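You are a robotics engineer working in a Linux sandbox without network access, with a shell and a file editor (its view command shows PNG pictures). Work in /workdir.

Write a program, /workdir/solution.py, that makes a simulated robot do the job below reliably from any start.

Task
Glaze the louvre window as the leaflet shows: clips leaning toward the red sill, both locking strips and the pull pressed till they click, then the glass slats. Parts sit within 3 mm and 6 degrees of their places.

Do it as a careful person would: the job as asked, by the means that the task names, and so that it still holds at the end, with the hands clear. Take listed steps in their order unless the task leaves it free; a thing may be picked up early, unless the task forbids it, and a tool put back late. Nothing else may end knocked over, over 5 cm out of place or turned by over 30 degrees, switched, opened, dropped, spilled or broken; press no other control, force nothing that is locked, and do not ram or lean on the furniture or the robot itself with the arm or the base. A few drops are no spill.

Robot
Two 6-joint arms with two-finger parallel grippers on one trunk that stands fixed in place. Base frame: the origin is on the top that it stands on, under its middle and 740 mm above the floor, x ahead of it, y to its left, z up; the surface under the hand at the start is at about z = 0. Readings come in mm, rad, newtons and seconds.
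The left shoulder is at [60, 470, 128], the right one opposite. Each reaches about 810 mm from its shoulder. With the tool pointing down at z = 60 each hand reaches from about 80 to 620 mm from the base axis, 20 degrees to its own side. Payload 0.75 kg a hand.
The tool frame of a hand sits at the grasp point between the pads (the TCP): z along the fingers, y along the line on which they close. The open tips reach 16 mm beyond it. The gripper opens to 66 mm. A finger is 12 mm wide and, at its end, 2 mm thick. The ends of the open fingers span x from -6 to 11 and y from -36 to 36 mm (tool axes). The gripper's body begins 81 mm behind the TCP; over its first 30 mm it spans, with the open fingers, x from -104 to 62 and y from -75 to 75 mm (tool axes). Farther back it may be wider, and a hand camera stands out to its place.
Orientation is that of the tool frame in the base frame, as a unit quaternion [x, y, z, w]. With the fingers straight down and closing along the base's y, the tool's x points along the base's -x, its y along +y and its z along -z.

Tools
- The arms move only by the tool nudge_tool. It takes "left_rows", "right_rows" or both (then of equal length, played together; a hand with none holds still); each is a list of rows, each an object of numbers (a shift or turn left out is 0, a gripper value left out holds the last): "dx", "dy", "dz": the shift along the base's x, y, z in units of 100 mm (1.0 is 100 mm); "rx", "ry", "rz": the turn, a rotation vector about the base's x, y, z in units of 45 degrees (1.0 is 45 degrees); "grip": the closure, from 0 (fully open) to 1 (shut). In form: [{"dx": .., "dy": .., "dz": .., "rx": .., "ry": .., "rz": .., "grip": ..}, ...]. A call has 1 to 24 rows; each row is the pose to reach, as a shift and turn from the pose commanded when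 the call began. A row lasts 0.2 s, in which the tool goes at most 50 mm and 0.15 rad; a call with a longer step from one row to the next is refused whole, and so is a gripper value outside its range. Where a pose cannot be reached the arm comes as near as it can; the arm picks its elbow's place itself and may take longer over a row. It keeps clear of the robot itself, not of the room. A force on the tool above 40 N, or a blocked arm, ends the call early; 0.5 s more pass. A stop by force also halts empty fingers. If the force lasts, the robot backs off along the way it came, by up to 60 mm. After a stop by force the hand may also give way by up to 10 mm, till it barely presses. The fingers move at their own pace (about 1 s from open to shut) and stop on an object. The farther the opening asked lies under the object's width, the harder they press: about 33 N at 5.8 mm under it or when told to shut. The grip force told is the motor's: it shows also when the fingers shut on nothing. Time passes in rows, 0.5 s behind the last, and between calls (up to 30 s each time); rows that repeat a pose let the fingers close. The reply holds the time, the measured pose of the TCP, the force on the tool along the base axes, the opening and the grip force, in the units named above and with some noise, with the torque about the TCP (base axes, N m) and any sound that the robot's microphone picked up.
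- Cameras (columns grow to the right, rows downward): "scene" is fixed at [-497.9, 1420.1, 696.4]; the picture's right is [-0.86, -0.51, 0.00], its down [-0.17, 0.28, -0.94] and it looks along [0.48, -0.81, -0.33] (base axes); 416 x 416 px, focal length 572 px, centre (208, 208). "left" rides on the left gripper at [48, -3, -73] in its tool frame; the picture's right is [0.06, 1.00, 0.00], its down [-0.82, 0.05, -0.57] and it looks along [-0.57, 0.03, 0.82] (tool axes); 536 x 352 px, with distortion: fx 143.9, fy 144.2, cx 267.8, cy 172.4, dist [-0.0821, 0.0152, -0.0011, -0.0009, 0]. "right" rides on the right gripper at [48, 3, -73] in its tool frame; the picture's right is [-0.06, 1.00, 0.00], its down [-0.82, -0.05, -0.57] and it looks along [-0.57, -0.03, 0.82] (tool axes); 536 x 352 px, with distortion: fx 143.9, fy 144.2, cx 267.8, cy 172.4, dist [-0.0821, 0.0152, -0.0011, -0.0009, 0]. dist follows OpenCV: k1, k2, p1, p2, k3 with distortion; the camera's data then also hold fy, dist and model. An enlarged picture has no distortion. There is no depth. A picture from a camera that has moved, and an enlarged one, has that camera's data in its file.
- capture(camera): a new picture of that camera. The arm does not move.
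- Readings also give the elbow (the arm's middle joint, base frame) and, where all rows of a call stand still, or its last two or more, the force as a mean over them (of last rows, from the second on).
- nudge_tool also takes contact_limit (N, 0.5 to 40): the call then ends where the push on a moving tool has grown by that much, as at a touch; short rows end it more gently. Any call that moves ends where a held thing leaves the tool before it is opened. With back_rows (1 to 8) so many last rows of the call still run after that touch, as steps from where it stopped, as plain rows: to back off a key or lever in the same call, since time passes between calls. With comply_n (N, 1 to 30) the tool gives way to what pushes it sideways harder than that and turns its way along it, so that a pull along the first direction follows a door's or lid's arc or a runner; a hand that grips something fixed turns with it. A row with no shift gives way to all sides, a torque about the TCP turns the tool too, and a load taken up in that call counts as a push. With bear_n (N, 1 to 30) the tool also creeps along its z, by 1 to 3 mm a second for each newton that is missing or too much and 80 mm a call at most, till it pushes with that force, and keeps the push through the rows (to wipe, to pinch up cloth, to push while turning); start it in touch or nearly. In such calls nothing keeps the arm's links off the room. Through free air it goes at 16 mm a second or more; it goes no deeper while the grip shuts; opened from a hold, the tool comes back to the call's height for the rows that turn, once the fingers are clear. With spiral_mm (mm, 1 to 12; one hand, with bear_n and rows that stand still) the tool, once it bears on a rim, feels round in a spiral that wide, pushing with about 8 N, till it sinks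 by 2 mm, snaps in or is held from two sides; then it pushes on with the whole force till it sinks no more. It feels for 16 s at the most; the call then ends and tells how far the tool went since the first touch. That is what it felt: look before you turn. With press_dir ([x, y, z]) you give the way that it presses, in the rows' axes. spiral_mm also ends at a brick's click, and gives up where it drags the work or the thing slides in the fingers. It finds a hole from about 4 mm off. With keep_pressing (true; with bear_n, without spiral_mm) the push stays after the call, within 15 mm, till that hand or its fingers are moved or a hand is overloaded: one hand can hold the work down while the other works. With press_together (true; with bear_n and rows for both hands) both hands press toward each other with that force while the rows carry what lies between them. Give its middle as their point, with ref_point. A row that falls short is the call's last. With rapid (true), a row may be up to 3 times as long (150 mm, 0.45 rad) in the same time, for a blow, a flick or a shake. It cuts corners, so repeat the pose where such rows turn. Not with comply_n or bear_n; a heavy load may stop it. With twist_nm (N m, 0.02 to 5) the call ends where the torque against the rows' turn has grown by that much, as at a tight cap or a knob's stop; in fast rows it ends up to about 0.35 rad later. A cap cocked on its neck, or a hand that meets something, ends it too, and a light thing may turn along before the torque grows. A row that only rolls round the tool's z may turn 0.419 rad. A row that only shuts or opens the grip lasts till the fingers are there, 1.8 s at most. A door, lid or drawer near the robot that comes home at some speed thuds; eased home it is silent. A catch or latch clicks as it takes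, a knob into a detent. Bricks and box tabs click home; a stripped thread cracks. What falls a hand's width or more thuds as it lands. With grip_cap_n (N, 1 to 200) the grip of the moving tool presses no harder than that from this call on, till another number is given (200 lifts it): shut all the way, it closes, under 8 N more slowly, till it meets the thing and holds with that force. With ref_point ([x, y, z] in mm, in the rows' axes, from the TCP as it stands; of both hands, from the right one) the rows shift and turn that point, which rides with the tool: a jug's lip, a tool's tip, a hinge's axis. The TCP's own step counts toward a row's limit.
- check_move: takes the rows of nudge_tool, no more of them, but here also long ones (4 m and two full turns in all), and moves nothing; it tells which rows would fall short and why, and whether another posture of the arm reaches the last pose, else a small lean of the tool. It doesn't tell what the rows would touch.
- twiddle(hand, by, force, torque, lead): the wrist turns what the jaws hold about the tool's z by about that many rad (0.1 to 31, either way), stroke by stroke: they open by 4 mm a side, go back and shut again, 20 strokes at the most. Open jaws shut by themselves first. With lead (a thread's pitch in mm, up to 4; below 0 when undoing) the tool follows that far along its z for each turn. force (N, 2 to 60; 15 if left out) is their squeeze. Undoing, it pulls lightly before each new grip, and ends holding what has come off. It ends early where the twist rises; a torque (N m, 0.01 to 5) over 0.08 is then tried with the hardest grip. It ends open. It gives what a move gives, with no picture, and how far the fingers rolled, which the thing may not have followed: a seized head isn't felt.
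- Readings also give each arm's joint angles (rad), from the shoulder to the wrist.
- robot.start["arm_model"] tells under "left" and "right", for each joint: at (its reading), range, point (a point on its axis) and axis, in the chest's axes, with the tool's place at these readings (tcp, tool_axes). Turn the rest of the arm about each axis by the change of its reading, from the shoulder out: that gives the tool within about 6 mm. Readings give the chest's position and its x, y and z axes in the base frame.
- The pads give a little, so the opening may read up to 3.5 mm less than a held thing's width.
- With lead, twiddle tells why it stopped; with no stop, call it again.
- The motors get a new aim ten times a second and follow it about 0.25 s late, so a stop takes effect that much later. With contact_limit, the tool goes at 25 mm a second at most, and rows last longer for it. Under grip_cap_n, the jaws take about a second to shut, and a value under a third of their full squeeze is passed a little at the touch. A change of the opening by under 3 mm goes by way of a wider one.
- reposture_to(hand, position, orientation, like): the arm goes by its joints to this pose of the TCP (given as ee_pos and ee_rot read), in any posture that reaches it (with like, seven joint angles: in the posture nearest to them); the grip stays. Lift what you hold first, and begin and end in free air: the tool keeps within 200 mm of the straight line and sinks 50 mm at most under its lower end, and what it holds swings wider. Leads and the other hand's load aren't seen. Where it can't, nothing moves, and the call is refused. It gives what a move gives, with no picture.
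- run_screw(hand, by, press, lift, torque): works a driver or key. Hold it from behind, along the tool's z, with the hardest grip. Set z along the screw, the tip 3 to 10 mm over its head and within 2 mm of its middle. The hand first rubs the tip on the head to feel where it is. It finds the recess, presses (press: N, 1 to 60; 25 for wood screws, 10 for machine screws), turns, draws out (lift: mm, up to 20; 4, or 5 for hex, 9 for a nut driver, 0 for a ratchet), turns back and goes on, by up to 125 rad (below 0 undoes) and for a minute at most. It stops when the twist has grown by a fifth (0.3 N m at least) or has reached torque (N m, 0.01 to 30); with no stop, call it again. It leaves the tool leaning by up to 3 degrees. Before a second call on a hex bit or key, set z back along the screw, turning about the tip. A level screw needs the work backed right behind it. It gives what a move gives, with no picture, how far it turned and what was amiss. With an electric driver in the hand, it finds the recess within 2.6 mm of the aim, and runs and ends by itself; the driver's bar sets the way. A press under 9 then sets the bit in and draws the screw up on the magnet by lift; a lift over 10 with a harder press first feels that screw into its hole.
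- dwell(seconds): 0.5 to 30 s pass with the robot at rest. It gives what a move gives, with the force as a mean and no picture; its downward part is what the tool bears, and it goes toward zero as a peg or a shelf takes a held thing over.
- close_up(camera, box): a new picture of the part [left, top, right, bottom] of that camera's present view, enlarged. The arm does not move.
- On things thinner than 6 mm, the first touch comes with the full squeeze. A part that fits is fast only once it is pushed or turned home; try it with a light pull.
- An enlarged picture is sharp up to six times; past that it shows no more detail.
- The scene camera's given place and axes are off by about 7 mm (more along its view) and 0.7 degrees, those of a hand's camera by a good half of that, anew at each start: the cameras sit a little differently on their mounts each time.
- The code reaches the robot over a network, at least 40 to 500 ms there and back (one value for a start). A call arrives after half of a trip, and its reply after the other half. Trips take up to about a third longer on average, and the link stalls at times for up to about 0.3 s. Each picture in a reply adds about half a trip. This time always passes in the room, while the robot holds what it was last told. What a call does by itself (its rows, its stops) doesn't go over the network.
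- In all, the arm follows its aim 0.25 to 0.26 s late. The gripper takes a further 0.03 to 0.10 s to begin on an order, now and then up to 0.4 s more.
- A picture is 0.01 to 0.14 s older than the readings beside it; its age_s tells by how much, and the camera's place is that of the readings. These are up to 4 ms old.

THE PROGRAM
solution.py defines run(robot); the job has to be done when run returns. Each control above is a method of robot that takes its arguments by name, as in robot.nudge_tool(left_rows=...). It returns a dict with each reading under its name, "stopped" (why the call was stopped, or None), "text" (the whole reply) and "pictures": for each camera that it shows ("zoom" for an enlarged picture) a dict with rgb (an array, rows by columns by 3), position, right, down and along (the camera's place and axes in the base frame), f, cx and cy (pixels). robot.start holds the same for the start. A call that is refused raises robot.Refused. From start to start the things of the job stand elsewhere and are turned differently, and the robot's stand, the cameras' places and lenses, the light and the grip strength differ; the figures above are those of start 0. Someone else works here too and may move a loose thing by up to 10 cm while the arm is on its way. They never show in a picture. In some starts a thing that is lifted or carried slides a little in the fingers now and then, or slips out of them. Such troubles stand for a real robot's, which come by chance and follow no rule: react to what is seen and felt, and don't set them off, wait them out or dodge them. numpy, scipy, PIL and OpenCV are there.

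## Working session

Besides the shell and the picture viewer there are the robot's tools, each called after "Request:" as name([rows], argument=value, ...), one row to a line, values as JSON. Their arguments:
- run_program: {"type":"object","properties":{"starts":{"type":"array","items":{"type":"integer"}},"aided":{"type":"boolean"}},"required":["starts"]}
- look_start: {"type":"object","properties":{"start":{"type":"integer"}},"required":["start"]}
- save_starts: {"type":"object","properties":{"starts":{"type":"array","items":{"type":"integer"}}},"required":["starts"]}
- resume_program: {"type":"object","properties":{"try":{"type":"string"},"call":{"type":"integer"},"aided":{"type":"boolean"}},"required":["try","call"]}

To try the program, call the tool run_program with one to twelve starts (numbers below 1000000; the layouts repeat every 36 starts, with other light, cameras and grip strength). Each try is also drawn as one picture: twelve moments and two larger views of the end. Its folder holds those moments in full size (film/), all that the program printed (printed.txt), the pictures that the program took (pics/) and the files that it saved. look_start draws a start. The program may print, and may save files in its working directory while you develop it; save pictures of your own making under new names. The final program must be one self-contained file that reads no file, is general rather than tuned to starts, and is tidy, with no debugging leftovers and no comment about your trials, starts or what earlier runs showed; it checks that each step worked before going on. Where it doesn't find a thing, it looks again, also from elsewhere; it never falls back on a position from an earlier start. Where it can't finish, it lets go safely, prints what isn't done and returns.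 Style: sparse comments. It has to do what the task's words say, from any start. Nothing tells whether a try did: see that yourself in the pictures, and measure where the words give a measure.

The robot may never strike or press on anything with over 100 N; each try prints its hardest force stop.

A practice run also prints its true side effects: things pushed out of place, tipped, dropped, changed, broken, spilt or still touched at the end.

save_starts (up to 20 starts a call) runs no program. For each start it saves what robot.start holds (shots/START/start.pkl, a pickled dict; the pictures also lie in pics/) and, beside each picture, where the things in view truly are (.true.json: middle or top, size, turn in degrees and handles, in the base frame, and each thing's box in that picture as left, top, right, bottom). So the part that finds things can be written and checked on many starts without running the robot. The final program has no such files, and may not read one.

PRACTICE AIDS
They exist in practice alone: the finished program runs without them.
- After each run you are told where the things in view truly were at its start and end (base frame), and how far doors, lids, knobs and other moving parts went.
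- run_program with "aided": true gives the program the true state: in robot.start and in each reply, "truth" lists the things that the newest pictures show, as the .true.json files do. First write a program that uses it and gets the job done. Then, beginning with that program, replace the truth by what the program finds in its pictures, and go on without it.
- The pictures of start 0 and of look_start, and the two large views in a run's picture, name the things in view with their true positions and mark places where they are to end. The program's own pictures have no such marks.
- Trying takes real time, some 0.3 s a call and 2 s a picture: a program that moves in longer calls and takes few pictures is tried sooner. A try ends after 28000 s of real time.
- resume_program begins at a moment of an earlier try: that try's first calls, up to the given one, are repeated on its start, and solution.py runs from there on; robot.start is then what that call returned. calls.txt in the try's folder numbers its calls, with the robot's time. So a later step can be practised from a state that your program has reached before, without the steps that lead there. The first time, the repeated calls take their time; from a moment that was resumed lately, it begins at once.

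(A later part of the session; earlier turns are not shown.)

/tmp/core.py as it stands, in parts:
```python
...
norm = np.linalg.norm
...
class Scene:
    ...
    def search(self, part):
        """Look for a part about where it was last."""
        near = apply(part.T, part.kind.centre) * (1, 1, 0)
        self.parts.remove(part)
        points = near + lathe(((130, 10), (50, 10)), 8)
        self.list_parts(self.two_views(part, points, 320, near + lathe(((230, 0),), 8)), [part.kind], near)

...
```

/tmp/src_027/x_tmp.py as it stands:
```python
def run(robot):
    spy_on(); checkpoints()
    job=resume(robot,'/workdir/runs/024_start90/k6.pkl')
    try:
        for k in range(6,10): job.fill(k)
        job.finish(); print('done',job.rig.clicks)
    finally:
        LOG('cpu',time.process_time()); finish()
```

```bash
cd /workdir; cat src/i_job.py
```

```text
# ---------------------------------------------------------------- handling parts

ATTEMPTS = 12


def squared(kind, grip, planned):
    """The grip after the pads have centred the part and turned its faces to theirs."""
    centre, closing = apply(grip @ inv(planned), PAD), planned[1, :3]
    if kind.spine:
        closing = unit(closing - kind.spine[0][:3, 2] * (closing @ kind.spine[0][:3, 2]))
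    turn = twist(np.r_[0, 0, 0, np.cross(grip[:3, :3] @ closing, (0, 1, 0))])
    return shift(centre[0], 0, centre[2]) @ turn @ shift(*-centre) @ grip


class Job(Scene):
    """Picks the parts up, passes them from hand to hand and sets them in."""

    failures = 0  # tries at setting the carried part in, with its present grip

    @property
    def holder(self):
        return next((arm for arm in self.arms if arm.held), None)

    @property
    def locked(self):
        """Whether a click has been heard for each strip and pull that is in."""
        return self.rig.clicks >= sum(bool(part.kind.buttons) for part in self.parts if part.place is not None)

    def approach(self, arm, part, grip, opening):
        """Go to the standoff and measure the part from there; a long one also from beside it."""
        kind, shots, bodies = part.kind, [], self.bodies()
        standoff = part.T @ inv(grip) @ shift(z=-STANDOFF)
        peeks = arm.solve(standoff @ shift(y=np.array([-35, 35, -20, 20])))
        room = np.minimum(arm.room(peeks, bodies, opening), 10)
        if kind.long and room.max() > 4:
            arm.go(peeks[room.argmax()], bodies, opening)
            shots.append(self.rig.snap(arm, part.corners(8)))
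            arm.glide(standoff, step=10)
        else:
            arm.go(arm.solve(standoff), bodies, opening)
        shots.append(self.rig.snap(arm, part.corners(8)))
        for doubt in (kind.doubt(3, 1.5 if kind.long else 3), kind.doubt(6, 5)):
            T, quality, _ = fit(kind.solid, part.T, shots, doubt, loose=spread(.15, .05) if kind.long else None,
                                bodies=self.bodies(part), starts=100)
            if quality > (FAIR_FIT if part is self.carried else GOOD_FIT):
                part.T = T
                return
        raise Trouble(f'the {kind.name} is not where it was')

    def grasp(self, arm, part, grip, width):
        """Move in from the standoff and shut the fingers on the part."""
        name, tool = part.kind.name, part.T @ inv(grip)
        arm.way_out, opening = tool @ shift(z=-STANDOFF), arm.width
        arm.glide(tool @ shift(z=-24), step=8)
        arm.settle(tool @ shift(z=-15), PAD, (opening - width) / 8, 3)
        arm.glide(tool, step=3, free=False)
        if norm(apply(arm.tool(), PAD) - apply(tool, PAD)) > 2.5:
            arm.glide(tool @ shift(z=1), free=False)
        if norm(apply(arm.tool(), PAD) - apply(tool, PAD)) > 4:
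            raise Trouble(f'the fingers met something at the {name}')
        held = squared(part.kind, inv(arm.tool()) @ part.T, grip)
        arm.fingers(0)
        LOG('   width %.1f of %.1f' % (arm.width, width))
        if not max(part.kind.widths.min() * .6 - 1, 2) < arm.width < width + 2.5:
            arm.fingers(opening)
            raise Trouble(f'the fingers did not close on the {name}')
        arm.held, arm.way_out, self.carried, self.failures = (part.kind, held), None, part, 0

    def check_grip(self, arm, shots):
        """Measure how the part sits in the hand."""
        (kind, grip), part, tool = arm.held, self.carried, arm.tool()
        loose = spread(.15, .05) if len(shots) > 1 else None
        for doubt in (spread((2, 1, 2), (1, 2.5, 1)), spread((5, 1.5, 5), (3, 9, 3))):
            T, quality, _ = fit(kind.solid, tool @ grip, shots, doubt, tool @ shift(*PAD), loose,
                                bodies=self.bodies(), starts=100)
            if quality > GOOD_FIT:
                arm.held, part.T = (kind, inv(tool) @ T), T
                return
        raise Trouble(f'the {kind.name} is not made out in the hand')

    def glance(self, arm):
        """Check the grip with the hand's own camera, which sees a long part only edge on."""
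        part = self.carried
        part.T = arm.tool() @ arm.held[1]
        if arm.width < min(part.kind.widths) / 2:
            raise Trouble(f'the {part.kind.name} has slipped out')
        if not part.kind.long:
            self.check_grip(arm, [self.rig.snap(arm, part.corners(8))])

    def examine(self, arm):
        """Find the grip anew with both cameras."""
        part = self.carried
        part.T = arm.tool() @ arm.held[1]
        side, reach = arm.tool()[:3, 1], 110 + part.kind.solid.radius
        shots = [self.view(arm.other, part.points(), reach, lambda toward: -2 * abs(toward @ side), part, part.corners(30)),
                 self.rig.snap(arm, part.corners(30))]
        tool = arm.tool()
        swivels = tool @ shift(*PAD) @ ry([0, -12, 12, -25, 25, -45, 45]) @ shift(*-PAD) @ arm.held[1]
        quality, T = max((fit(part.kind.solid, guess, shots, spread((5, 1.5, 5), (2, 6, 2)), tool @ shift(*PAD),
                              spread(.7, .2), bodies=self.bodies(), starts=100)[1::-1] for guess in swivels),
                         key=lambda found: found[0])
        LOG('   examine %.2f' % quality, D6(part.T, T), 'pic', len(PICS)); [keep('examine %.2f' % quality, shot, [(part.kind.solid, T)]) for shot in shots]
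        if quality < GOOD_FIT:
            raise Trouble(f'the {part.kind.name} is not made out in the hand')
        arm.held, part.T = (part.kind, inv(tool) @ T), T

    def pick(self, plan):
        """Take up the handiest loose part of the plan's kind."""
        def loose():
            return [part for part in self.parts if part.kind is plan.kind and part.place is None]

        if not loose():
            for arm in self.arms:
                self.park(arm)
            self.list_parts(self.look_round(self.bodies(), 30))
        if not loose():
            raise Trouble(f'no {plan.kind.name} is in sight')
        part = min(loose(), key=lambda part: min(plan.first(part.T, self.bodies(part))[0], 30) + 6 * part.tries)
        part.tries += 1
        self.locate(part)
        cost, *choice = plan.first(part.T, self.bodies(part))
        LOG('   plan %.1f' % cost, *([choice[0].name, apply(inv(choice[1]), PAD).round(), inv(choice[1])[:3, 2], *choice[2:]] if choice else []))
        arm, grip, width, opening = choice or snatching(self.arms, part.kind, part.T, self.bodies(part))
        self.park(arm.other, arm.solve(part.T @ inv(grip)))
        self.approach(arm, part, grip, opening)
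        self.grasp(arm, part, grip, width)
        part.home = part.T
        up = part.T[:3, 2] * np.sign(part.T[2, 2]) * 70 if part.kind is SLAT else (0, 0, 50)
        arm.way_out = shift(*up) @ arm.tool()
        arm.back_off()
        if cost == np.inf and part.kind is not SLAT:
            self.lay_down(arm)
            part.tries = -1
            raise Trouble(f'the {part.kind.name} had to be moved into the open')
        self.glance(arm)

    def hand_over(self, giver, grip, width):
        taker, part = giver.other, self.carried
        give = meeting(giver, grip, width, self.bodies())
        self.park(taker, give)
        giver.go(give, self.bodies())
        self.glance(giver)
        self.approach(taker, part, grip, width + PICK_PLAY)
        self.grasp(taker, part, grip, width)
        self.release(giver, STANDOFF)
        self.park(giver)
        self.glance(taker)

    def release(self, arm, back):
        arm.held, arm.way_out = None, arm.tool() @ shift(z=-back)
        arm.fingers(arm.width + PLACE_PLAY + 1)
        arm.back_off()

    def bring(self, plan):
        """Pass the carried part between the hands till one can set it in; gives the turn in which it goes in."""
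        plan.least -= 3
        for done in range(4):
            arm, options = self.holder, []
            while len(options) < 3 and all(cost > len(options) * HANDOVER_COST + 1.5 for cost, _ in options):
                (cost,), (choice,) = plan.onward(arm, arm.held[1][None], np.array([arm.width + 1]), len(options))
                options.append((cost + (3 * done * len(options) if options else 2 * self.failures), choice))
            hops = np.argmin([cost for cost, _ in options])
            cost, choice = options[hops]
            LOG('   bring', arm.name, np.array([c for c, _ in options]))
            if cost == np.inf:
                break
            if not hops:
                return choice
            self.hand_over(arm, *choice)
        self.lay_down(self.holder)
        raise Trouble(f'the {plan.kind.name} was not held so that it could go in')

    def watch(self, arm, part, goal):
        """Put the free camera where it sees the part and its place from the side."""
        kind, holder = part.kind, arm.other
        part.T = holder.tool() @ holder.held[1]
        tips = apply(goal @ shift(z=kind.travel), kind.tips)
        points = np.r_[part.points()[::2], np.resize(tips, (20, 3)) + RNG.normal(size=(20, 3)) * (3, 3, 0) + (0, 0, 3)]
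        across = unit(tips[0] - tips[1]) if kind.long else unit((holder.tool() @ holder.mount)[:3, 3] - tips[0])
        for last in (False, False, True):
            try:
                arm.go(arm.viewpoint(points, 110 + kind.solid.radius, self.bodies(),
                                     lambda toward: 3 * abs(toward[:, 2] - .6) + 2.5 * abs(toward @ across),
                                     self.bodies()), self.bodies(), OPEN)
                return
            except Trouble:
                if last:
                    raise

    def insert(self, arm, k, turn):
        """Set the carried part into its place and press it home."""
        rig, part, (kind, place) = self.rig, self.carried, PLACES[k]
        low, high = kind.solid.low - 12, kind.solid.high + (12, 12, 21 + kind.travel)

        def above(up, change=np.eye(4)):
            return rig.frame @ place @ shift(z=up) @ change @ turn @ inv(arm.held[1])

        def offsets():
            """How far each tip still is from its seat."""
            return apply(inv(rig.frame @ place) @ arm.tool() @ arm.held[1] @ inv(turn), kind.tips) - kind.tips

        def heights():
            return offsets()[:, 2]

        def look():
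            part.T = arm.tool() @ arm.held[1]
            shots = [rig.snap(each, box(*zip(low, high), rig.frame @ place)) for each in (arm.other, arm)]
            self.sight(shots, part)
            self.check_grip(arm, shots)
            LOG('   tips', offsets().round(1).tolist())

        def clicked():
            return bool(kind.buttons) and rig.clicks > clicks

        def enter(attempt):
            """Get the tips in; tells whether they are."""
            if kind is SLAT:
                self.enter_slat(arm, above, (-1) ** attempt, (0, 2, -2, -3.5, 3.5)[attempt])
                look()
                return heights().max() < kind.travel - 6
            self.enter_pegs(arm, above, heights, kind, apply(arm.held[1] @ inv(turn), kind.tips))
            for reach in (7, 10, None) if kind is STRIP else ():
                if not clicked():
                    look()
                if clicked() or not reach or not heights().min() < kind.travel - 3 < heights().max():
                    break
                self.swing(arm, above, kind.tips[heights().argmin()], reach)
            return clicked() or heights().max() < kind.travel - (3 if kind is STRIP else 1.5)

        self.failures += 1
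        self.park(arm.other, arm.solve(above(kind.aloft)))
        arm.go(arm.solve(above(kind.aloft)), self.bodies())
        part.T, clicks = arm.tool() @ arm.held[1], rig.clicks
        if not self.frame_fresh:
            self.sight([rig.snap(arm)], part)
        arm.way_out, self.frame_fresh = above(kind.aloft), False
        arm.glide(above(kind.travel + 30), above(kind.travel + 10), step=9)
        self.watch(arm.other, part, rig.frame @ place)
        for attempt in range(5):
            look()
            if enter(attempt):
                for depth in (3,) if kind is STRIP else (3, 7):
                    if not (clicked() if kind.buttons else heights().mean() < (3 if kind is SLAT else 1.5)):
                        arm.glide(above(-depth, shift(*offsets().mean(0)[:2])), step=2.5, free=False)
                        LOG('   heights', heights())
                if clicked() or heights().mean() < 4:
                    arm.glide(arm.tool(), free=False)
                    part.T, part.place, self.carried = arm.tool() @ arm.held[1], k, None
                    return self.release(arm, 35)
            arm.glide(shift(*(rig.frame @ place)[:3, 2] * (kind.travel + 10 - heights().min())) @ arm.tool(), free=False)
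        self.frame_lost = True
        raise Trouble(f'the {kind.name} does not go in')

    @staticmethod
    def enter_pegs(arm, above, heights, kind, tips):
        """Lower the tips into their holes; where they land on the rim, feel round for them."""
        arm.glide(above(kind.travel + 6), step=2)
        arm.settle(above(kind.travel + 2.5), tips, 1, 3)
        arm.glide(above(kind.travel - 5), step=1.5, free=False)
        LOG('   heights', heights())
        for radius in (1.8, 3, 4.2):
            if heights().mean() > kind.travel - 2.2:
                ring = apply(rz(np.linspace(0, 360, round(6 + 2 * radius)) + 90 * radius), (radius, 0, 0))
                arm.glide(*above(kind.travel - 5, pose(p=ring)), above(kind.travel - 5), step=9, free=False)
                LOG('   wiggled', heights())

    @staticmethod
    def swing(arm, above, peg, reach):
        """Swing a strip about the peg that is in, so that the other drops in too."""
        turns = spin(2, np.array([1, -1, 0]) * reach / (2 * PEG_Y))
        arm.glide(*above(2, shift(*peg) @ turns @ shift(*-peg)), step=1.2, free=False)

    @staticmethod
    def enter_slat(arm, above, end, aside):
        """Dip one corner into its clip, slide it against the web, then lower the other; each sways to find its groove."""
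        share = np.linspace(0, 1, 17)[1:]
        sway = np.sin(4 * np.pi * share)
        arm.glide(above(78, dipped(end, -5, DIP, aside)))
        arm.settle(above(72, dipped(end, -5, DIP, aside)), PAD, 1.2, 2)
        arm.glide(*above(72 - 12 * share, dipped(end, -5, DIP, aside + 2.5 * sway)),
                  *above(55, dipped(end, np.array([-5, 3]), DIP, aside)),
                  *above(55, dipped(end, 2.5, DIP - 3.5 * share, aside, sway)), above(54), step=2.5, free=False)

    def press(self, part, button):
        """Press on a fitted part with the shut fingers, harder and harder till it clicks."""
        n, clicks = 500, self.rig.clicks
        lean, (way, roll) = RNG.uniform(0, 40, n), RNG.uniform(0, 360, (2, n))
        tools = self.rig.frame @ PLACES[part.place][1] @ shift(*button) @ rz(way) @ ry(180 + lean) @ rz(roll) @ shift(*-FINGERTIP)
        rows = shift(z=np.array([0, 30, 70])) @ tools[:, None]
        costs = np.array([rate(arm, rows, np.zeros(n), self.bodies(part), 0) + (lean / 25) ** 2
                          + .3 * abs(arm.solve(tools) - arm.q).max(1) for arm in self.arms])
        if costs.min() == np.inf:
            return
        arm, (tool, _, lifted) = self.arms[costs.argmin() // n], rows[costs.argmin() % n]
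        self.park(arm.other, arm.solve(lifted))
        arm.go(arm.solve(lifted), self.bodies(), 0)
        arm.way_out = lifted
        arm.glide(shift(z=15) @ tool, step=8)
        arm.settle(shift(z=7) @ tool, FINGERTIP, 2, 2)
        for depth in range(2, 24, 3):
            arm.glide(shift(z=-depth) @ tool, step=2.5, free=False)
            if self.rig.clicks > clicks or arm.push > 20:
                break
        arm.back_off()

    def lock(self):
        """Press the strips and the pull, the latest first, while a click is missing."""
        for part in sorted((part for part in self.parts if part.place is not None), key=lambda part: -part.place):
            for button in part.kind.buttons:
                if not self.locked:
                    self.press(part, button)

    def inspect(self, part, arms=()):
        """See that the part sits in its place, first from where these arms are; else it counts as loose."""
        kind, place = PLACES[part.place]
        for _ in range(3):
            shots = [self.rig.snap(arm, part.corners(30)) for arm in arms] or [
                self.view(arm, part.points(), 130 + kind.solid.radius, lambda toward: 3 * abs(toward[:, 2] - .75),
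                          part, part.corners(30)) for arm in self.arms]
            self.sight(shots, part)
            goal = min(self.rig.frame @ place @ kind.seat @ kind.turns, key=lambda T: angle(T, part.T))
            T, quality, _ = fit(kind.solid, goal, shots, kind.doubt(2, 2), loose=spread(.15, .05), bodies=self.bodies(part))
            off, arms = norm(apply(T, kind.solid.middle) - apply(goal, kind.solid.middle)), ()
            LOG('END', part.place, '%.2f off %.1f apart %.1f turned %.1f' % (quality, off, kind.apart(T, goal), angle(T, goal)), D6(goal, T), self.rig.clicks, 'pic', len(PICS)); [keep('end %.2f' % quality, shot, [(kind.solid, T)]) for shot in shots]
            if quality > FAIR_FIT and off < 3 and kind.apart(T, goal) < 6:
                return
        if not (kind.buttons and self.locked):
            part.T, part.place, part.tries = T, None, -9
            raise Trouble(f'the {kind.name} does not sit in its place')

    def lay_down(self, arm):
        """Put a slat back in its rack, and any other part on a free spot of the table."""
        (kind, grip), part, n = arm.held, self.carried, 4000
        upright = twist(RNG.normal(size=(n, 6)) * (0, 0, 0, .4, .4, 0)) @ DOWN @ grip
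        lying = rz(RNG.uniform(0, 360, n)) @ np.where(RNG.random((n, 1, 1)) < .5, part.home, upright)
        lying[:, :3, 3] = 0
        lying[:, :2, 3] = RNG.choice(self.spots, n) - apply(lying, kind.centre)[:, :2]
        lying[:, 2, 3] = 2 - apply(lying, kind.solid.corners)[..., 2].min(1)
        gap = clearance(apply(lying, kind.balls[:, :3]) * (1, 1, 0), 35, self.bodies() + FIXTURES, -999)
        reach = norm(apply(lying, kind.centre) - shoulder(arm.side) * (1, 1, 0), axis=1)
        cost = apply(lying, kind.centre)[:, 2] / 4 + abs(reach - 390) / 80 - gap / 10 + np.where(gap > -15, 0, np.inf)
        best = np.argsort(cost)[:400]
        lying, cost = lying[best], cost[best]
        if kind is SLAT:
            lying, cost = np.r_[shift(z=1) @ part.home @ kind.turns, lying], np.r_[np.full(len(kind.turns), -50), cost]
        tools = lying @ inv(grip)
        rows = np.stack([tools, shift(z=70) @ tools, tools @ shift(z=-35)], 1)
        cost += rate(arm, rows, np.full(len(rows), round(arm.width + PLACE_PLAY)), self.bodies(), -1)
        if cost.min() == np.inf:
            raise Trouble(f'there is no room to lay the {kind.name} down')
        tool, lifted, _ = rows[cost.argmin()]
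        self.park(arm.other, arm.solve(lifted))
        arm.go(arm.solve(lifted), self.bodies())
        arm.glide(tool, free=False)
        part.T, self.carried = arm.tool() @ grip, None
        self.release(arm, 35)

    def recover(self):
        """Get the hands clear and learn what is held and where the frame is."""
        self.rig.call('dwell', seconds=1)
        for arm in sorted(self.arms, key=lambda arm: arm.held is not None):
            if arm.held and arm.width < 2:
                self.carried.T, arm.held = arm.tool() @ arm.held[1], None
                with suppress(Trouble):
                    arm.fingers(8)
            arm.back_off()
        if self.carried and not self.holder:
            dropped, self.carried = self.carried, None
            self.search(dropped)
        if self.frame_lost:
            arm = self.holder.other if self.holder else self.arms[0]
            self.park(arm.other)
            points = apply(self.rig.frame, lathe(((220, 40), (100, 40)), 8))
            self.regain_frame([self.view(arm, points, 380, lambda toward: 4 * abs(toward[:, 2] - .9) + toward @ side, None)
                               for side in apply(rz([0, 120, 240]), (1, 0, 0))])
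        if self.holder:
            self.examine(self.holder)

    def fill(self, k):
        """Bring a part into the k-th place, trying again after any trouble."""
        kind, place = PLACES[k]
        for attempt in range(ATTEMPTS):
            try:
                if attempt:
                    self.recover()
                for part in self.parts:
                    if part.place == k:
                        self.lock()
                        return self.inspect(part)
                if not self.carried:
                    self.pick(Plan(self.arms, kind, self.rig.frame @ place, self.bodies()))
                turn = self.bring(Plan(self.arms, kind, self.rig.frame @ place, self.bodies()))
                arm, part = self.holder, self.carried
                self.insert(arm, k, turn)
                watching = (arm.other, arm) if self.locked else ()
                self.lock()
                return self.inspect(part, watching)
            except Trouble:
                if attempt == ATTEMPTS - 1:
                    raise

    def finish(self):
        """Lay down what is still held and move both hands away."""
        steps = [arm.back_off for arm in self.arms] + [lambda: self.holder and self.lay_down(self.holder)]
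        for step in steps + [lambda arm=arm: self.park(arm) for arm in self.arms]:
            try:
                step()
            except Trouble as trouble:
                print(trouble)


def run(robot):
    job, done = Job(robot), 0
    try:
        job.take_stock()
        for done in range(len(PLACES)):
            job.fill(done)
        print('The window is glazed.' if job.locked else 'All parts are in, but not every click was heard.')
    except Trouble as trouble:
        print(f'Stopped: {trouble}. Not fitted:', ', '.join(kind.name for kind, _ in PLACES[done:]))
    job.finish()
```

```bash
cd /workdir; cat src/x_dev.py src/x_full.py src/x_res.py dev/h.py dev/ed.py dev/pv.py
```

```text
import pickle, io, json, os, time
KINDS={k.name:k for k in (WHITE,BLACK,STRIP,PULL,SLAT)}
SOLIDS={n:v for n,v in list(globals().items()) if isinstance(v,Solid)}
SOLIDS.update({k.name:k.solid for k in KINDS.values()})
class Spy:
    def __init__(s,robot,n=0):
        s.robot,s.n,s.start,s.Refused,s.texts=robot,n,robot.start,robot.Refused,[]
    def __getattr__(s,tool):
        def f(**k):
            r=getattr(s.robot,tool)(**k); s.n+=1; s.last=r
            t=r.get('text','')
            extra=[l for l in t.split('\n') if l.strip() and not l.startswith(('left_','right_','time_s','chest','left joints allow','right joints allow','stops so far'))]
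            if tool!='close_up' and (r.get('stopped') or extra): LOG('   #%d %s | %s | %s'%(s.n,tool,r.get('stopped'),' '.join(extra)[:300]))
            return r
        return f
LOGF=[None]
def LOG(*a):
    if LOGF[0] is None: LOGF[0]=open('log.txt','a')
    print(*a,file=LOGF[0],flush=True)
Shot.__getstate__=lambda s: dict(s.__dict__,cache={})
class _P(pickle.Pickler):
    def persistent_id(s,o):
        if isinstance(o,Kind): return ('k',o.name)
        if isinstance(o,Spy): return ('r',0)
        if isinstance(o,type) and o.__name__ in ('Job','Scene','Rig','Arm','Shot','Part','Solid','Plan'): return ('c',o.__name__)
        if isinstance(o,Solid):
            for n,v in SOLIDS.items():
                if v is o: return ('s',n)
class _U(pickle.Unpickler):
    robot=None
    def persistent_load(s,p): return KINDS[p[1]] if p[0]=='k' else SOLIDS[p[1]] if p[0]=='s' else globals()[p[1]] if p[0]=='c' else s.robot
    def find_class(s,m,n): return globals()[n] if n in ('Job','Scene','Rig','Arm','Shot','Part','Solid','Plan') else super().find_class(m,n)
def dump(o,f):
    with open(f,'wb') as h: _P(h,4).dump(o)
def undump(f,robot=None):
    u=_U(open(f,'rb')); u.robot=robot; return u.load()
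np.set_printoptions(precision=2,suppress=True,linewidth=190)
def D6(A,B):
    d=untwist(inv(A)@B); return np.r_[d[:3],np.degrees(d[3:])]
def guesses(kind,c): return shift(*c)@pose(Rotation.random(2500,1).as_matrix())@shift(*-kind.centre)
MOVES=[]; PICS=[]
_learn=Arm.learn
def learn(s,q,way):
    MOVES.append((s.name,q,way,s.q,s.aim,s.held and s.held[0].mass)); _learn(s,q,way)
Arm.learn=learn
def mark(job,name):
    dump((job,job.rig.robot.n),name+'.pkl'); LOG('== mark',name,'call',job.rig.robot.n)
def resume(robot,f):
    spy=Spy(robot); job,spy.n=undump(f,spy); return job
def keep(tag,shot,bodies):
    s=copy(shot); s.rgb=cv2.imencode('.jpg',np.uint8(s.rgb),[1,95])[1]; s.cache={}
    PICS.append((tag,s,[(FRAME if nameof(b)=='?' else b,T.copy()) for b,T in bodies]))
def finish():
    dump(PICS,'pics.pkl'); dump(MOVES,'moves.pkl')
def pics(run):
    P=undump(f'/workdir/runs/{run}/pics.pkl')
    for _,s,_ in P:
        if s.rgb.ndim<3: s.rgb=cv2.imdecode(s.rgb,1)
    return P
def nameof(solid): return next((n for n,v in SOLIDS.items() if v is solid),'?')
import sys as _sys
def spy_on():
    global fit
    _fit=fit
    def fit(solid,T,shots,prior,*a,**k):
        r=_fit(solid,T,shots,prior,*a,**k); who=_sys._getframe(1).f_code.co_name
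        if who in ('approach','check_grip','sight'):
            if who!='sight' or len(PICS): 
                if who!='sight': LOG('   fit',who,nameof(solid),'q %.2f'%r[1],'d',apply(r[0],solid.middle)-apply(T,solid.middle),D6(T,r[0])[3:],'pic',len(PICS))
                if who!='sight' or r[1]<.62:
                    for s in shots: keep('%s %.2f'%(who,r[1]),s,[(solid,r[0])])
        return r
    _sight=Rig.sight
    def sight(s,shot,*a,**k):
        ok=_sight(s,shot,*a,**k)
        if len(PICS): LOG('   sight',shot.arm.name,ok,'%.2f'%s.last[0],s.last[1]*[1,1,1,57,57,57])
        return ok
    Rig.sight=sight
    _glide=Arm.glide
    def glide(s,*T,**k):
        _glide(s,*T,**k); r=s.rig.reading
        LOG('   #%d'%s.rig.robot.n,s.name[0],_sys._getframe(1).f_code.co_name,'w%.1f'%s.width,'z%.1f'%apply(s.tool(),PAD)[2],'miss',(apply(s.tool(),PAD)-apply(T[-1],PAD)).round(1),D6(T[-1],s.tool())[3:].round(1),'F',np.array(r[s.name+'_force']).round())
    Arm.glide=glide
    def init(s,*a): Exception.__init__(s,*a); LOG('!! ',*a)
    Trouble.__init__=init
    def wrap(name):
        f=getattr(Job,name)
        def g(s,*a,**k):
            LOG('>',name,'#%d t%.0f cpu%.0f'%(s.rig.robot.n,s.rig.reading['time_s'],time.process_time()),*[x.name if isinstance(x,(Arm,Kind)) else (x.kind.name,x.T[:3,3].round().tolist()) if isinstance(x,Part) else x for x in a if isinstance(x,(Arm,Part,Kind,int))])
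            return f(s,*a,**k)
        setattr(Job,name,g)
    for name in ('pick','hand_over','insert','fill','recover','search','locate','lay_down','finish','press'):
        if hasattr(Job,name): wrap(name)
def checkpoints():
    _fill=Job.fill
    def fill(s,k):
        mark(s,'k%d'%k); return _fill(s,k)
    Job.fill=fill
_run=run
def run(robot):
    spy_on(); checkpoints()
    try: _run(Spy(robot))
    finally:
        import resource
        LOG('cpu',time.process_time(),'mem',resource.getrusage(0).ru_maxrss//1000); finish()
def run(robot):
    spy_on(); checkpoints()
    job=resume(robot,'/workdir/runs/RUN/kFROM.pkl')
    try:
        for k in range(FROM,TO): job.fill(k)
        job.finish(); print('done',job.rig.clicks)
    finally:
        LOG('cpu',time.process_time()); finish()
import sys,glob,pickle,time,json
src=''.join(open(f).read() for f in sorted(glob.glob('/workdir/src/[a-w]*_*.py'))+['/workdir/src/x_dev.py'])
open('/tmp/core.py','w').write(src); sys.path.insert(0,'/tmp')
from core import *
import core
np.set_printoptions(precision=2,suppress=True,linewidth=190)
S12=[0,1,5,6,8,15,18,19,21,27,29,34]
def things(s):
    T={}
    for c in ['scene','left','right']:
        for t in json.load(open(f'/workdir/shots/{s}/pics/000_{c}.true.json'))['things']: T[(t['name'],tuple(t['centre']))]=t
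    return list(T.values())
def load(s,run='012'):
    log,st,sp=pickle.load(open(f'/workdir/runs/{run}_start{s}/log.pkl','rb'))
    class Rb: start=dict(st,pictures=sp)
    rig=Rig(Rb); shots=[]
    for n,r,aim,p in log:
        rig.reading=r
        for a in rig.arms: a.update()
        shots.append(rig.shot(rig.arms[n=='right'],p))
    return rig,shots
def draw(shot,bodies,sc=1,col=(0,0,255),occ=()):
    im=cv2.resize(np.uint8(shot.rgb)[...,::-1],None,fx=sc,fy=sc,interpolation=cv2.INTER_CUBIC)
    for solid,T in bodies:
        if not hasattr(solid,'at'): solid=Solid(solid.pieces,4)
        _,uv,_=edge_samples(solid,T,shot,shot.camera,list(occ),False)
        for u in uv: cv2.circle(im,tuple(np.int32(((u+.5)*sc-.5)*8).tolist()),6,col,-1,cv2.LINE_AA,3)
    return im
def sheet(ims,cols,f='/workdir/v/a.png',sc=1):
    H=max(i.shape[0] for i in ims);W=max(i.shape[1] for i in ims)
    M=np.zeros((H*((len(ims)+cols-1)//cols),W*cols,3),np.uint8)
    for k,i in enumerate(ims): M[k//cols*H:k//cols*H+i.shape[0],k%cols*W:k%cols*W+i.shape[1]]=i if i.ndim==3 else i[...,None]
    cv2.imwrite(f,cv2.resize(M,None,fx=sc,fy=sc,interpolation=cv2.INTER_AREA))
def yaw(T): return np.degrees(np.arctan2(T[1,0],T[0,0]))
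class Fake(Shot):
    def __init__(s,v):
        rgb,f,centre,camera,name,q,mount,table=v
        class A: pass
        s.arm=A(); s.arm.mount=mount; s.arm.table=table; s.arm.name=name
        s.rgb,s.f,s.centre,s.camera,s.q,s.width=rgb,f,centre,camera,q,66
        s.size=np.array(rgb.shape[1::-1]); s.cache={}
    def other_hand(s): return hand_solid(66),shift(z=-3000)
def meas(s):
    out,frame=pickle.load(open(f'/workdir/runs/013_start{s}/log.pkl','rb'))
    return {k:[Fake(v) for v in vs] for k,vs in out.items()},frame
import os
for f in glob.glob('/workdir/v/[ab].png'): os.remove(f)
def sub(f,a,b,n=1):
    p='/workdir/src/'+f; s=open(p).read(); assert s.count(a)>=1,(f,a); assert n!=1 or s.count(a)==1,('many',f,a); open(p,'w').write(s.replace(a,b))
def between(f,a,b,new):
    p='/workdir/src/'+f; s=open(p).read(); i=s.index(a); j=s.index(b,i) if b else len(s); open(p,'w').write(s[:i]+new+s[j:])
from h import *
# usage: pv.py run_dir cols scale [tags or indices]
d=sys.argv[1]; P=pics(d); sel=sys.argv[4:]
ims=[]
for i,(tag,s,b) in enumerate(P):
    if sel and not (str(i) in sel or tag.split()[0] in sel): continue
    im=draw(s,b,float(sys.argv[3])); cv2.putText(im,f'{i} {tag}',(4,14),0,.45,(0,255,255)); ims.append(im)
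print(len(P),len(ims))
sheet(ims,int(sys.argv[2]))
```

```bash
cd /workdir; ls runs/028_start135 runs/028_start135/pics; cat src/x_tmp.py; grep -n -E '!!' runs/027_start135/log.txt | head; grep -n -B12 -A6 'blocked' runs/027_start135/log.txt | cut -c1-260 | head -60
```

```text
runs/028_start135:
calls.txt
film
film.png
pics
printed.txt
solution.py

runs/028_start135/pics:
234_zoom.json
234_zoom.png
235_left.json
235_left.png
236_right.json
236_right.png

def run(robot):
    job = resume(robot, '/workdir/runs/027_start135/k3.pkl')
    job.rig.reading = robot.start
    for a in job.arms: a.update()
    L, R = job.arms
    print(L.q.tolist(), R.q.tolist())
    (a, ra), (b, rb) = L.balls(L.q), R.balls(R.q)
    d = norm(a[:, None] - b, axis=2) - ra[:, None] - rb
    print(d.min(), np.unravel_index(d.argmin(), d.shape), len(a), L.tool()[:3, 3], R.tool()[:3, 3])
    robot.close_up(camera='scene', box=[120, 60, 340, 280])
    robot.capture(camera='left'); robot.capture(camera='right')
92:!!  the white clip is not made out in the hand
178:!!  the left arm stopped: stopped in row 18 (left hand): the arm was blocked (hand on the other arm); the commanded pose is now the measured one
165-   plan 4.8 right [ -8. -19.  33.] [-0.   -0.5  -0.87] 15 28
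166-   fit approach black clip q 0.97 d [-1.74 -0.45  0.35] [-0.43 -0.71  0.77] pic 45
167-   #187 r grasp w27.9 z33.6 miss [ 0.1 -0.2 -0.2] [ 0.2  0.1 -0.1] F [-1. -2.  4.]
168-   #188 r settle w27.9 z25.4 miss [-0.9 -0.7 -1.1] [-0.  -0.1  0.1] F [-4. -4.  3.]
169-   #189 r grasp w27.9 z14.0 miss [-1.2  0.3 -0.4] [ 0.1 -0.2  0.4] F [-5. -4.  2.]
170-   width 13.9 of 15.0
171-   #191 r back_off w13.9 z62.3 miss [-0.8 -0.  -1.9] [ 0.1 -0.4  0. ] F [-1. -0. -5.]
172-   fit check_grip black clip q 0.93 d [0.43 0.47 0.23] [ 1.09 -0.77  0.34] pic 46
173-   bring right [3.46]
174-> insert #192 t405 cpu49 right 3
175-   sight right True 0.63 [-0.13  1.23  1.12  0.27 -0.14  0.02]
176-   #196 r insert w13.9 z88.1 miss [0.4 0.3 0.6] [0.3 0.2 0. ] F [1. 2. 4.]
177:   #197 nudge_tool | stopped in row 18 (left hand): the arm was blocked (hand on the other arm); the commanded pose is now the measured one | stopped in row 18 (left hand): the arm was blocked (hand on the other arm); the commanded pose is now the measured
178:!!  the left arm stopped: stopped in row 18 (left hand): the arm was blocked (hand on the other arm); the commanded pose is now the measured one
179-   sight left True 0.86 [-1.32 -0.56  1.82  0.25  0.12 -0.29]
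180-   sight right True 0.76 [-0.6   1.05 -0.34  0.21  0.11  0.06]
181-   fit check_grip black clip q 0.81 d [0.36 0.19 0.33] [-0.81  0.32 -0.91] pic 47
182-   tips [[12.2, -2.3, 22.8]]
183-   #203 r enter_pegs w13.9 z84.2 miss [ 0.9 -0.   1.1] [0.1 0.1 0.2] F [ 1. -2. -4.]
184-   #204 r settle w13.9 z79.1 miss [ 0.5 -0.2 -0.5] [ 0.  -0.   0.1] F [-2. -3.  2.]
```

View /workdir/runs/028_start135/pics/234_zoom.png

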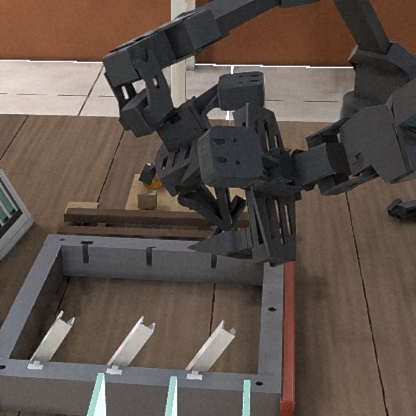

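View /workdir/runs/028_start135/pics/235_left.png

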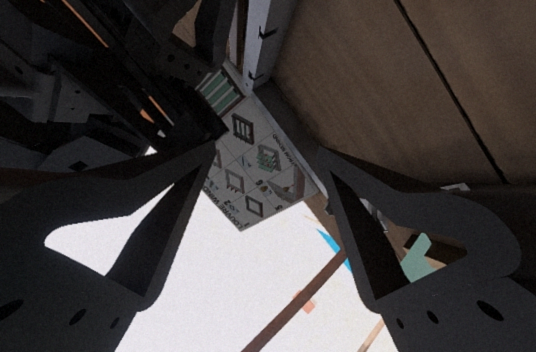

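```bash
cd /workdir; cat runs/028_start135/printed.txt; grep -E '^ *(19[3-9]|23[0-4])' runs/027_start135/calls.txt | cut -c1-400; ls runs/027_start135
```

```text
[-1.2835755882042645, 0.10477280468051088, 2.0862676728586833, 1.4868949204445443, 0.6812629555880049, -2.912965074573288] [0.9263580769453579, 0.8096090128275635, 0.8763843086027862, 0.39111549002777524, 1.8577198249463722, -2.1640246062765534]
6.005694706232511 (np.int64(34), np.int64(60)) 77 [315.63  78.71 141.92] [290.37 -33.18  89.84]
193 410.5 s nudge_tool
194 414.8 s nudge_tool
195 414.9 s close_up
196 417.1 s nudge_tool
197 421.7 s nudge_tool
198 422.5 s reposture_to
199 423.5 s reposture_to
230 479.3 s nudge_tool
231 480.8 s nudge_tool
232 482.6 s nudge_tool
233 483.9 s nudge_tool
234 485.2 s nudge_tool
calls.txt
film
film.png
k0.pkl
k1.pkl
k10.pkl
k11.pkl
k2.pkl
k3.pkl
k4.pkl
k5.pkl
k6.pkl
k7.pkl
k8.pkl
k9.pkl
log.txt
moves.pkl
pics
pics.pkl
printed.txt
solution.py
```

```bash
cd /workdir; cat dev/u3.py; grep -hE '#[0-9]+ [lr] (grasp|settle) ' runs/027_*/log.txt | python3 -c "
import sys,re,numpy as np
rows=[]
prev=None
for l in sys.stdin:
    m=re.search(r'miss \[([^\]]*)\]',l); v=np.array(m.group(1).split(),float); rows.append((l.split()[2],np.linalg.norm(v),l.strip()[:130]))
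for who in ('grasp','settle'):
    a=np.array([r[1] for r in rows if r[0]==who]); print(who,len(a),np.percentile(a,[50,90,99,100]).round(1))
for r in rows:
    if r[1]>3.3: print(r[2])
"
```

```text
from h import *
PATCH=np.mgrid[-5:5.1:1,-8:8.1:1,0:1].reshape(3,-1).T
def marks(T,shots,bodies=()):
    out=[]
    for shot,(z,side),y in product(shots,((0,-1),(12,1)),(-PEG_Y,PEG_Y)):
        patch,eye=apply(T,PATCH+(0,y,z)),shot.camera[:3,3]
        uv=shot.project(patch); c=side*unit(eye-patch[93])@T[:3,2]
        if c>.3 and lookup(shot.free(),uv).min()>.99 and not any(s.hides(apply(inv(at),patch),apply(inv(at),eye)).any() for s,at in list(bodies)+[shot.other_hand()]):
            g=np.log(lookup(shot.smooth(),uv).mean(1)+10)
            out.append((side,round(c,2),round(shot.f/norm(eye-patch[93])*c,2),round(float(g.std()),3)))
    return out
rows=[]
for f in sorted(glob.glob('/workdir/runs/02[4-7]*/pics.pkl')):
    run=f.split('/')[-2]
    P=undump(f); i=0
    while i<len(P):
        tag,s,b=P[i]; n=2 if i+1<len(P) and P[i+1][0]==tag and P[i+1][1].arm is not s.arm or tag.startswith('seek') else 1
        if tag.split()[0] in('seek','check_grip','examine') and b[0][0] is STRIP.solid and float(tag.split()[1])>.62:
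            shots=[p[1] for p in P[i:i+n]]
            for s in shots:
                if s.rgb.ndim<3: s.rgb=cv2.imdecode(s.rgb,1)
            m=marks(b[0][1],shots)
            rows.append((run,i,tag,m))
        i+=n
for run,i,tag,m in rows:
    if any(v[3]>.03 or v[0]<0 for v in m): print(run,i,tag,[(a,float(b),float(c),d) for a,b,c,d in m])
print(len(rows),np.bincount([len(r[3]) for r in rows if r[2][0]=='c']),np.bincount([len(r[3]) for r in rows if r[2][0]=='s']))
grasp 404 [ 1.1  2.3 18.4 41.4]
settle 543 [ 1.2  2.8 19.7 26.3]
#379 r settle w20.2 z59.6 miss [0.1 1.3 3.2] [-0.5 -0.1  0.1] F [2. 3. 3.]
#524 l grasp w16.7 z102.7 miss [ 8.3 10.7  6. ] [ 2.9 -1.7  0.5] F [ 6. 21. 18.]
#538 l grasp w16.3 z102.5 miss [  8.4 -12.1   7.1] [-3.1 -2.  -0.6] F [  9. -23.  20.]
#552 l grasp w17.1 z102.5 miss [  9.7 -13.5   8.7] [-3.2 -2.1 -0.6] F [  9. -27.  28.]
#567 l grasp w16.5 z102.6 miss [ 8.1 12.3  6.9] [ 3.2 -1.9  0.3] F [ 6. 24. 19.]
#581 l grasp w17.4 z102.5 miss [ 9.  11.3  7.3] [ 3.2 -1.5  0.1] F [ 6. 22. 18.]
#595 l grasp w16.5 z102.5 miss [  9.1 -14.1   6.6] [-3.3 -2.2 -0.2] F [  8. -25.  22.]
#609 l grasp w16.9 z102.5 miss [  9.4 -14.1   7. ] [-3.3 -2.3 -0.3] F [  9. -24.  22.]
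#624 l grasp w16.7 z102.6 miss [  8.7 -12.    6.4] [-3.2 -2.2 -0.3] F [  9. -23.  21.]
#638 l grasp w16.8 z101.9 miss [ 9.3 13.6  6.6] [ 3.2 -1.7 -0.1] F [ 5. 26. 26.]
#255 l grasp w33.9 z30.3 miss [ 1.1 -1.8  6.6] [ 0.6 -0.3 -0.2] F [-3.  7.  2.]
#404 l grasp w33.9 z138.6 miss [ 1.9 -2.4  3.9] [-0.4 -0.6  0.5] F [-4.  2.  3.]
#142 l settle w13.1 z105.9 miss [ 2.4 -0.8  7.4] [ 0.2 -0.5 -0.4] F [-2.  3. -5.]
#426 r settle w20.0 z51.2 miss [ 3.2 -0.7  0.7] [0.2 0.4 0. ] F [ 7. 16.  3.]
#439 r settle w20.0 z53.3 miss [ 0.8 -0.1  3.8] [ 0.1  0.1 -0. ] F [-0. -2.  6.]
#440 r settle w20.0 z52.6 miss [ 1.6 -0.7  3.1] [-0.3  0.3 -0.2] F [ -4. -13.   5.]
#441 r settle w20.0 z52.5 miss [ 1.7 -0.2  2.9] [ 0.   0.4 -0. ] F [ 5. 10.  5.]
#470 r settle w20.0 z55.8 miss [2.8 0.5 5.5] [0.2 0.4 0.5] F [ 0. -0.  9.]
#471 r settle w20.0 z55.4 miss [3.1 0.5 5.1] [0.3 0.5 0.2] F [2. 5. 8.]
#472 r settle w20.0 z55.2 miss [2.9 0.4 4.9] [0.3 0.5 0. ] F [3. 3. 9.]
#483 r settle w20.0 z55.6 miss [ 5.3 -2.   5.5] [-0.1  0.7  0. ] F [ 2. -2.  9.]
#484 r settle w20.0 z55.3 miss [ 5.1 -1.5  5.2] [0.  0.6 0.2] F [ 3.  5. 11.]
#485 r settle w20.0 z55.3 miss [ 4.9 -1.4  5.1] [0.1 0.6 0. ] F [ 3.  5. 10.]
#496 r settle w20.0 z57.3 miss [ 5.8 -1.   7.2] [0.3 0.9 0.2] F [ 3.  2. 12.]
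#497 r settle w20.0 z57.0 miss [ 5.6 -1.   6.8] [0.1 0.8 0.2] F [ -2. -11.   9.]
#498 r settle w20.0 z56.8 miss [ 5.6 -0.9  6.6] [0.1 0.8 0.2] F [ 2. -3. 11.]
#509 r settle w20.0 z57.1 miss [ 7.2 -3.1  6. ] [-0.2  0.5  0.8] F [ -1. -12.   9.]
#510 r settle w20.0 z56.8 miss [ 7.  -2.7  5.7] [-0.   0.5  0.3] F [ 2.  0. 11.]
#511 r settle w20.0 z55.9 miss [ 7.9 -2.1  4.8] [-0.2  0.7  0.5] F [ 1. -9.  9.]
#551 r grasp w33.8 z237.7 miss [-2.6  1.6 -6.5] [-0.5  0.5  0.1] F [ -6. -10.  -2.]
#552 r settle w33.8 z234.2 miss [-3.6  1.5 -5.8] [-0.5  0.5 -0.4] F [-11. -15.  -4.]
#553 r settle w33.8 z242.3 miss [ 2.6 -0.2  2.4] [ 0.5 -0.4  0. ] F [ 8. 12. -0.]
#554 r settle w33.8 z240.6 miss [-3.7  2.4  0.7] [-0.2  0.  -0.3] F [5. 7. 3.]
#555 r grasp w33.8 z227.1 miss [-2.4  2.2 -5.8] [-0.3  0.4 -0.1] F [ -9. -11.  -3.]
#567 r settle w20.2 z51.3 miss [ 0.1 -1.3 -3.1] [-0.  -0.   0.1] F [ 5. 16. -2.]
#568 r settle w20.2 z51.6 miss [-2.5 -0.5 -2.8] [-0.  -0.2 -0.1] F [ -3. -11.  -2.]
#677 l settle w4.5 z151.5 miss [-0.4  0.8 -3.5] [0.3 0.3 0. ] F [-2.  4. -1.]
#712 l settle w4.5 z150.8 miss [-1.3  0.1 -3.5] [0.1 0.2 0.4] F [  6. -22.  -1.]
#510 l grasp w16.8 z102.1 miss [ 7.9 13.4  6.1] [ 3.2 -0.6 -0.3] F [12. 14.  4.]
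#511 l settle w17.8 z101.9 miss [ 8.6 11.4 11.7] [ 3.3  0.7 -0.2] F [ 1. 10. 22.]
#512 l settle w17.5 z101.8 miss [ 8.5 11.1 11.7] [ 3.3  0.7 -0.5] F [ 4. 12. 21.]
#513 l settle w17.5 z101.8 miss [ 8.5 11.1 11.6] [ 3.3  0.9 -0.7] F [ 1.  8. 22.]
#527 l grasp w17.0 z101.3 miss [8.2 9.9 5.5] [ 3.3 -0.8 -0.2] F [ 6. 18. 14.]
#528 l settle w17.8 z100.7 miss [ 8.8  6.2 10.7] [ 3.1  1.  -0.5] F [ 2. 17. 32.]
#529 l settle w17.5 z100.6 miss [ 8.8  5.9 10.6] [ 3.   1.2 -0.6] F [ 3. 18. 34.]
#530 l settle w17.3 z100.6 miss [ 8.7  5.6 10.6] [ 3.1  1.3 -0.7] F [ 4. 16. 32.]
#544 l grasp w17.3 z101.9 miss [ 8.4 14.7  7.3] [ 3.2  0.3 -1. ] F [ 9. 17. 18.]
#545 l settle w18.0 z101.8 miss [ 8.5 14.4 12.9] [ 3.9  1.  -1. ] F [ 6. 17. 28.]
#546 l settle w17.5 z101.6 miss [ 8.4 14.2 12.8] [ 4.   1.4 -1.2] F [ 4. 17. 29.]
#547 l settle w17.8 z101.7 miss [ 8.5 13.8 12.8] [ 4.1  1.6 -1.4] F [ 2. 14. 29.]
#562 l grasp w17.0 z100.9 miss [8.4 9.2 6.5] [ 3.4 -0.1 -0.3] F [ 5. 20. 21.]
#587 l grasp w17.8 z91.2 miss [-3.7 -0.7 -2.3] [-0.6  0.4 -0.8] F [0. 1. 3.]
#588 l settle w17.8 z85.1 miss [-3.5 -1.  -2.6] [-0.7  0.4 -0.8] F [2. 3. 4.]
#591 l grasp w17.8 z74.6 miss [-3.8 -1.  -3.4] [-0.8  0.1 -0.4] F [1. 2. 4.]
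#628 l grasp w16.8 z102.7 miss [ 7.8 16.4  6.8] [ 3.8 -0.5 -0.4] F [ 9. 16.  9.]
#629 l settle w17.5 z102.6 miss [ 8.6 10.5 12.5] [ 3.4  1.1 -0.5] F [ 4. 13. 24.]
#630 l settle w17.3 z102.6 miss [ 8.4 10.4 12.5] [ 3.4  1.3 -0.7] F [ 0.  9. 24.]
#631 l settle w17.3 z102.6 miss [ 8.4 10.3 12.5] [ 3.5  1.4 -0.5] F [-1.  9. 26.]
#645 l grasp w17.8 z90.6 miss [-2.7 -0.7 -4. ] [-0.4  0.2 -0.5] F [2. 2. 3.]
#646 l settle w17.8 z85.7 miss [-2.7 -1.4 -3.1] [-0.5  0.2 -0.3] F [1. 1. 4.]
#648 l grasp w17.8 z76.2 miss [-3.7 -0.1 -2.9] [-0.4  0.1 -0.7] F [2. 1. 4.]
#323 l settle w20.0 z60.5 miss [3.7 1.5 6.3] [ 0.1  0.9 -0.7] F [-3.  6. 19.]
#324 l settle w20.0 z60.5 miss [3.8 1.6 6.3] [ 0.2  0.9 -0.6] F [-2.  5. 17.]
#325 l settle w20.0 z60.1 miss [3.8 1.9 5.8] [ 0.1  0.9 -0.8] F [-1.  7. 18.]
#526 l grasp w33.6 z46.2 miss [ 6.5  3.5 15.7] [-1.  -1.2 -0.7] F [-10.  12.  20.]
#527 l settle w34.0 z46.2 miss [11.3  2.1 23.5] [-1.8 -2.1 -0.5] F [-9. 14. 23.]
#528 l settle w34.0 z46.3 miss [11.5  1.3 23.6] [-2.  -2.2 -0.1] F [-1.  9. 27.]
#529 l settle w33.6 z46.3 miss [11.5  1.1 23.6] [-2.1 -2.1 -0.7] F [-3.  8. 26.]
#530 l grasp w34.0 z46.5 miss [17.3  0.1 36.8] [-3.3 -3.   0.1] F [-13.  19.  30.]
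#531 l grasp w33.6 z46.4 miss [17.5 -0.1 37.5] [-3.4 -3.1  0.2] F [-2. 12. 36.]
#545 l grasp w33.2 z5.3 miss [-0.5 -1.4  3.3] [0.2 0.2 0.1] F [ 2. -6. 10.]
#546 l grasp w33.2 z5.2 miss [-0.6 -1.6  4.2] [0.2 0.2 0.1] F [-1. -1.  9.]
#473 r grasp w39.0 z23.8 miss [-2.1 -1.3 -2.9] [ 0.6  0.4 -0.1] F [-7. -6.  2.]
#242 r settle w27.6 z17.2 miss [-0.5 -1.2 -3.4] [-0.1  0.   0.3] F [4. 1. 0.]
#153 l grasp w28.1 z183.7 miss [ 1.5 -1.   3.2] [0.2 0.2 0.3] F [-3.  4.  1.]
```

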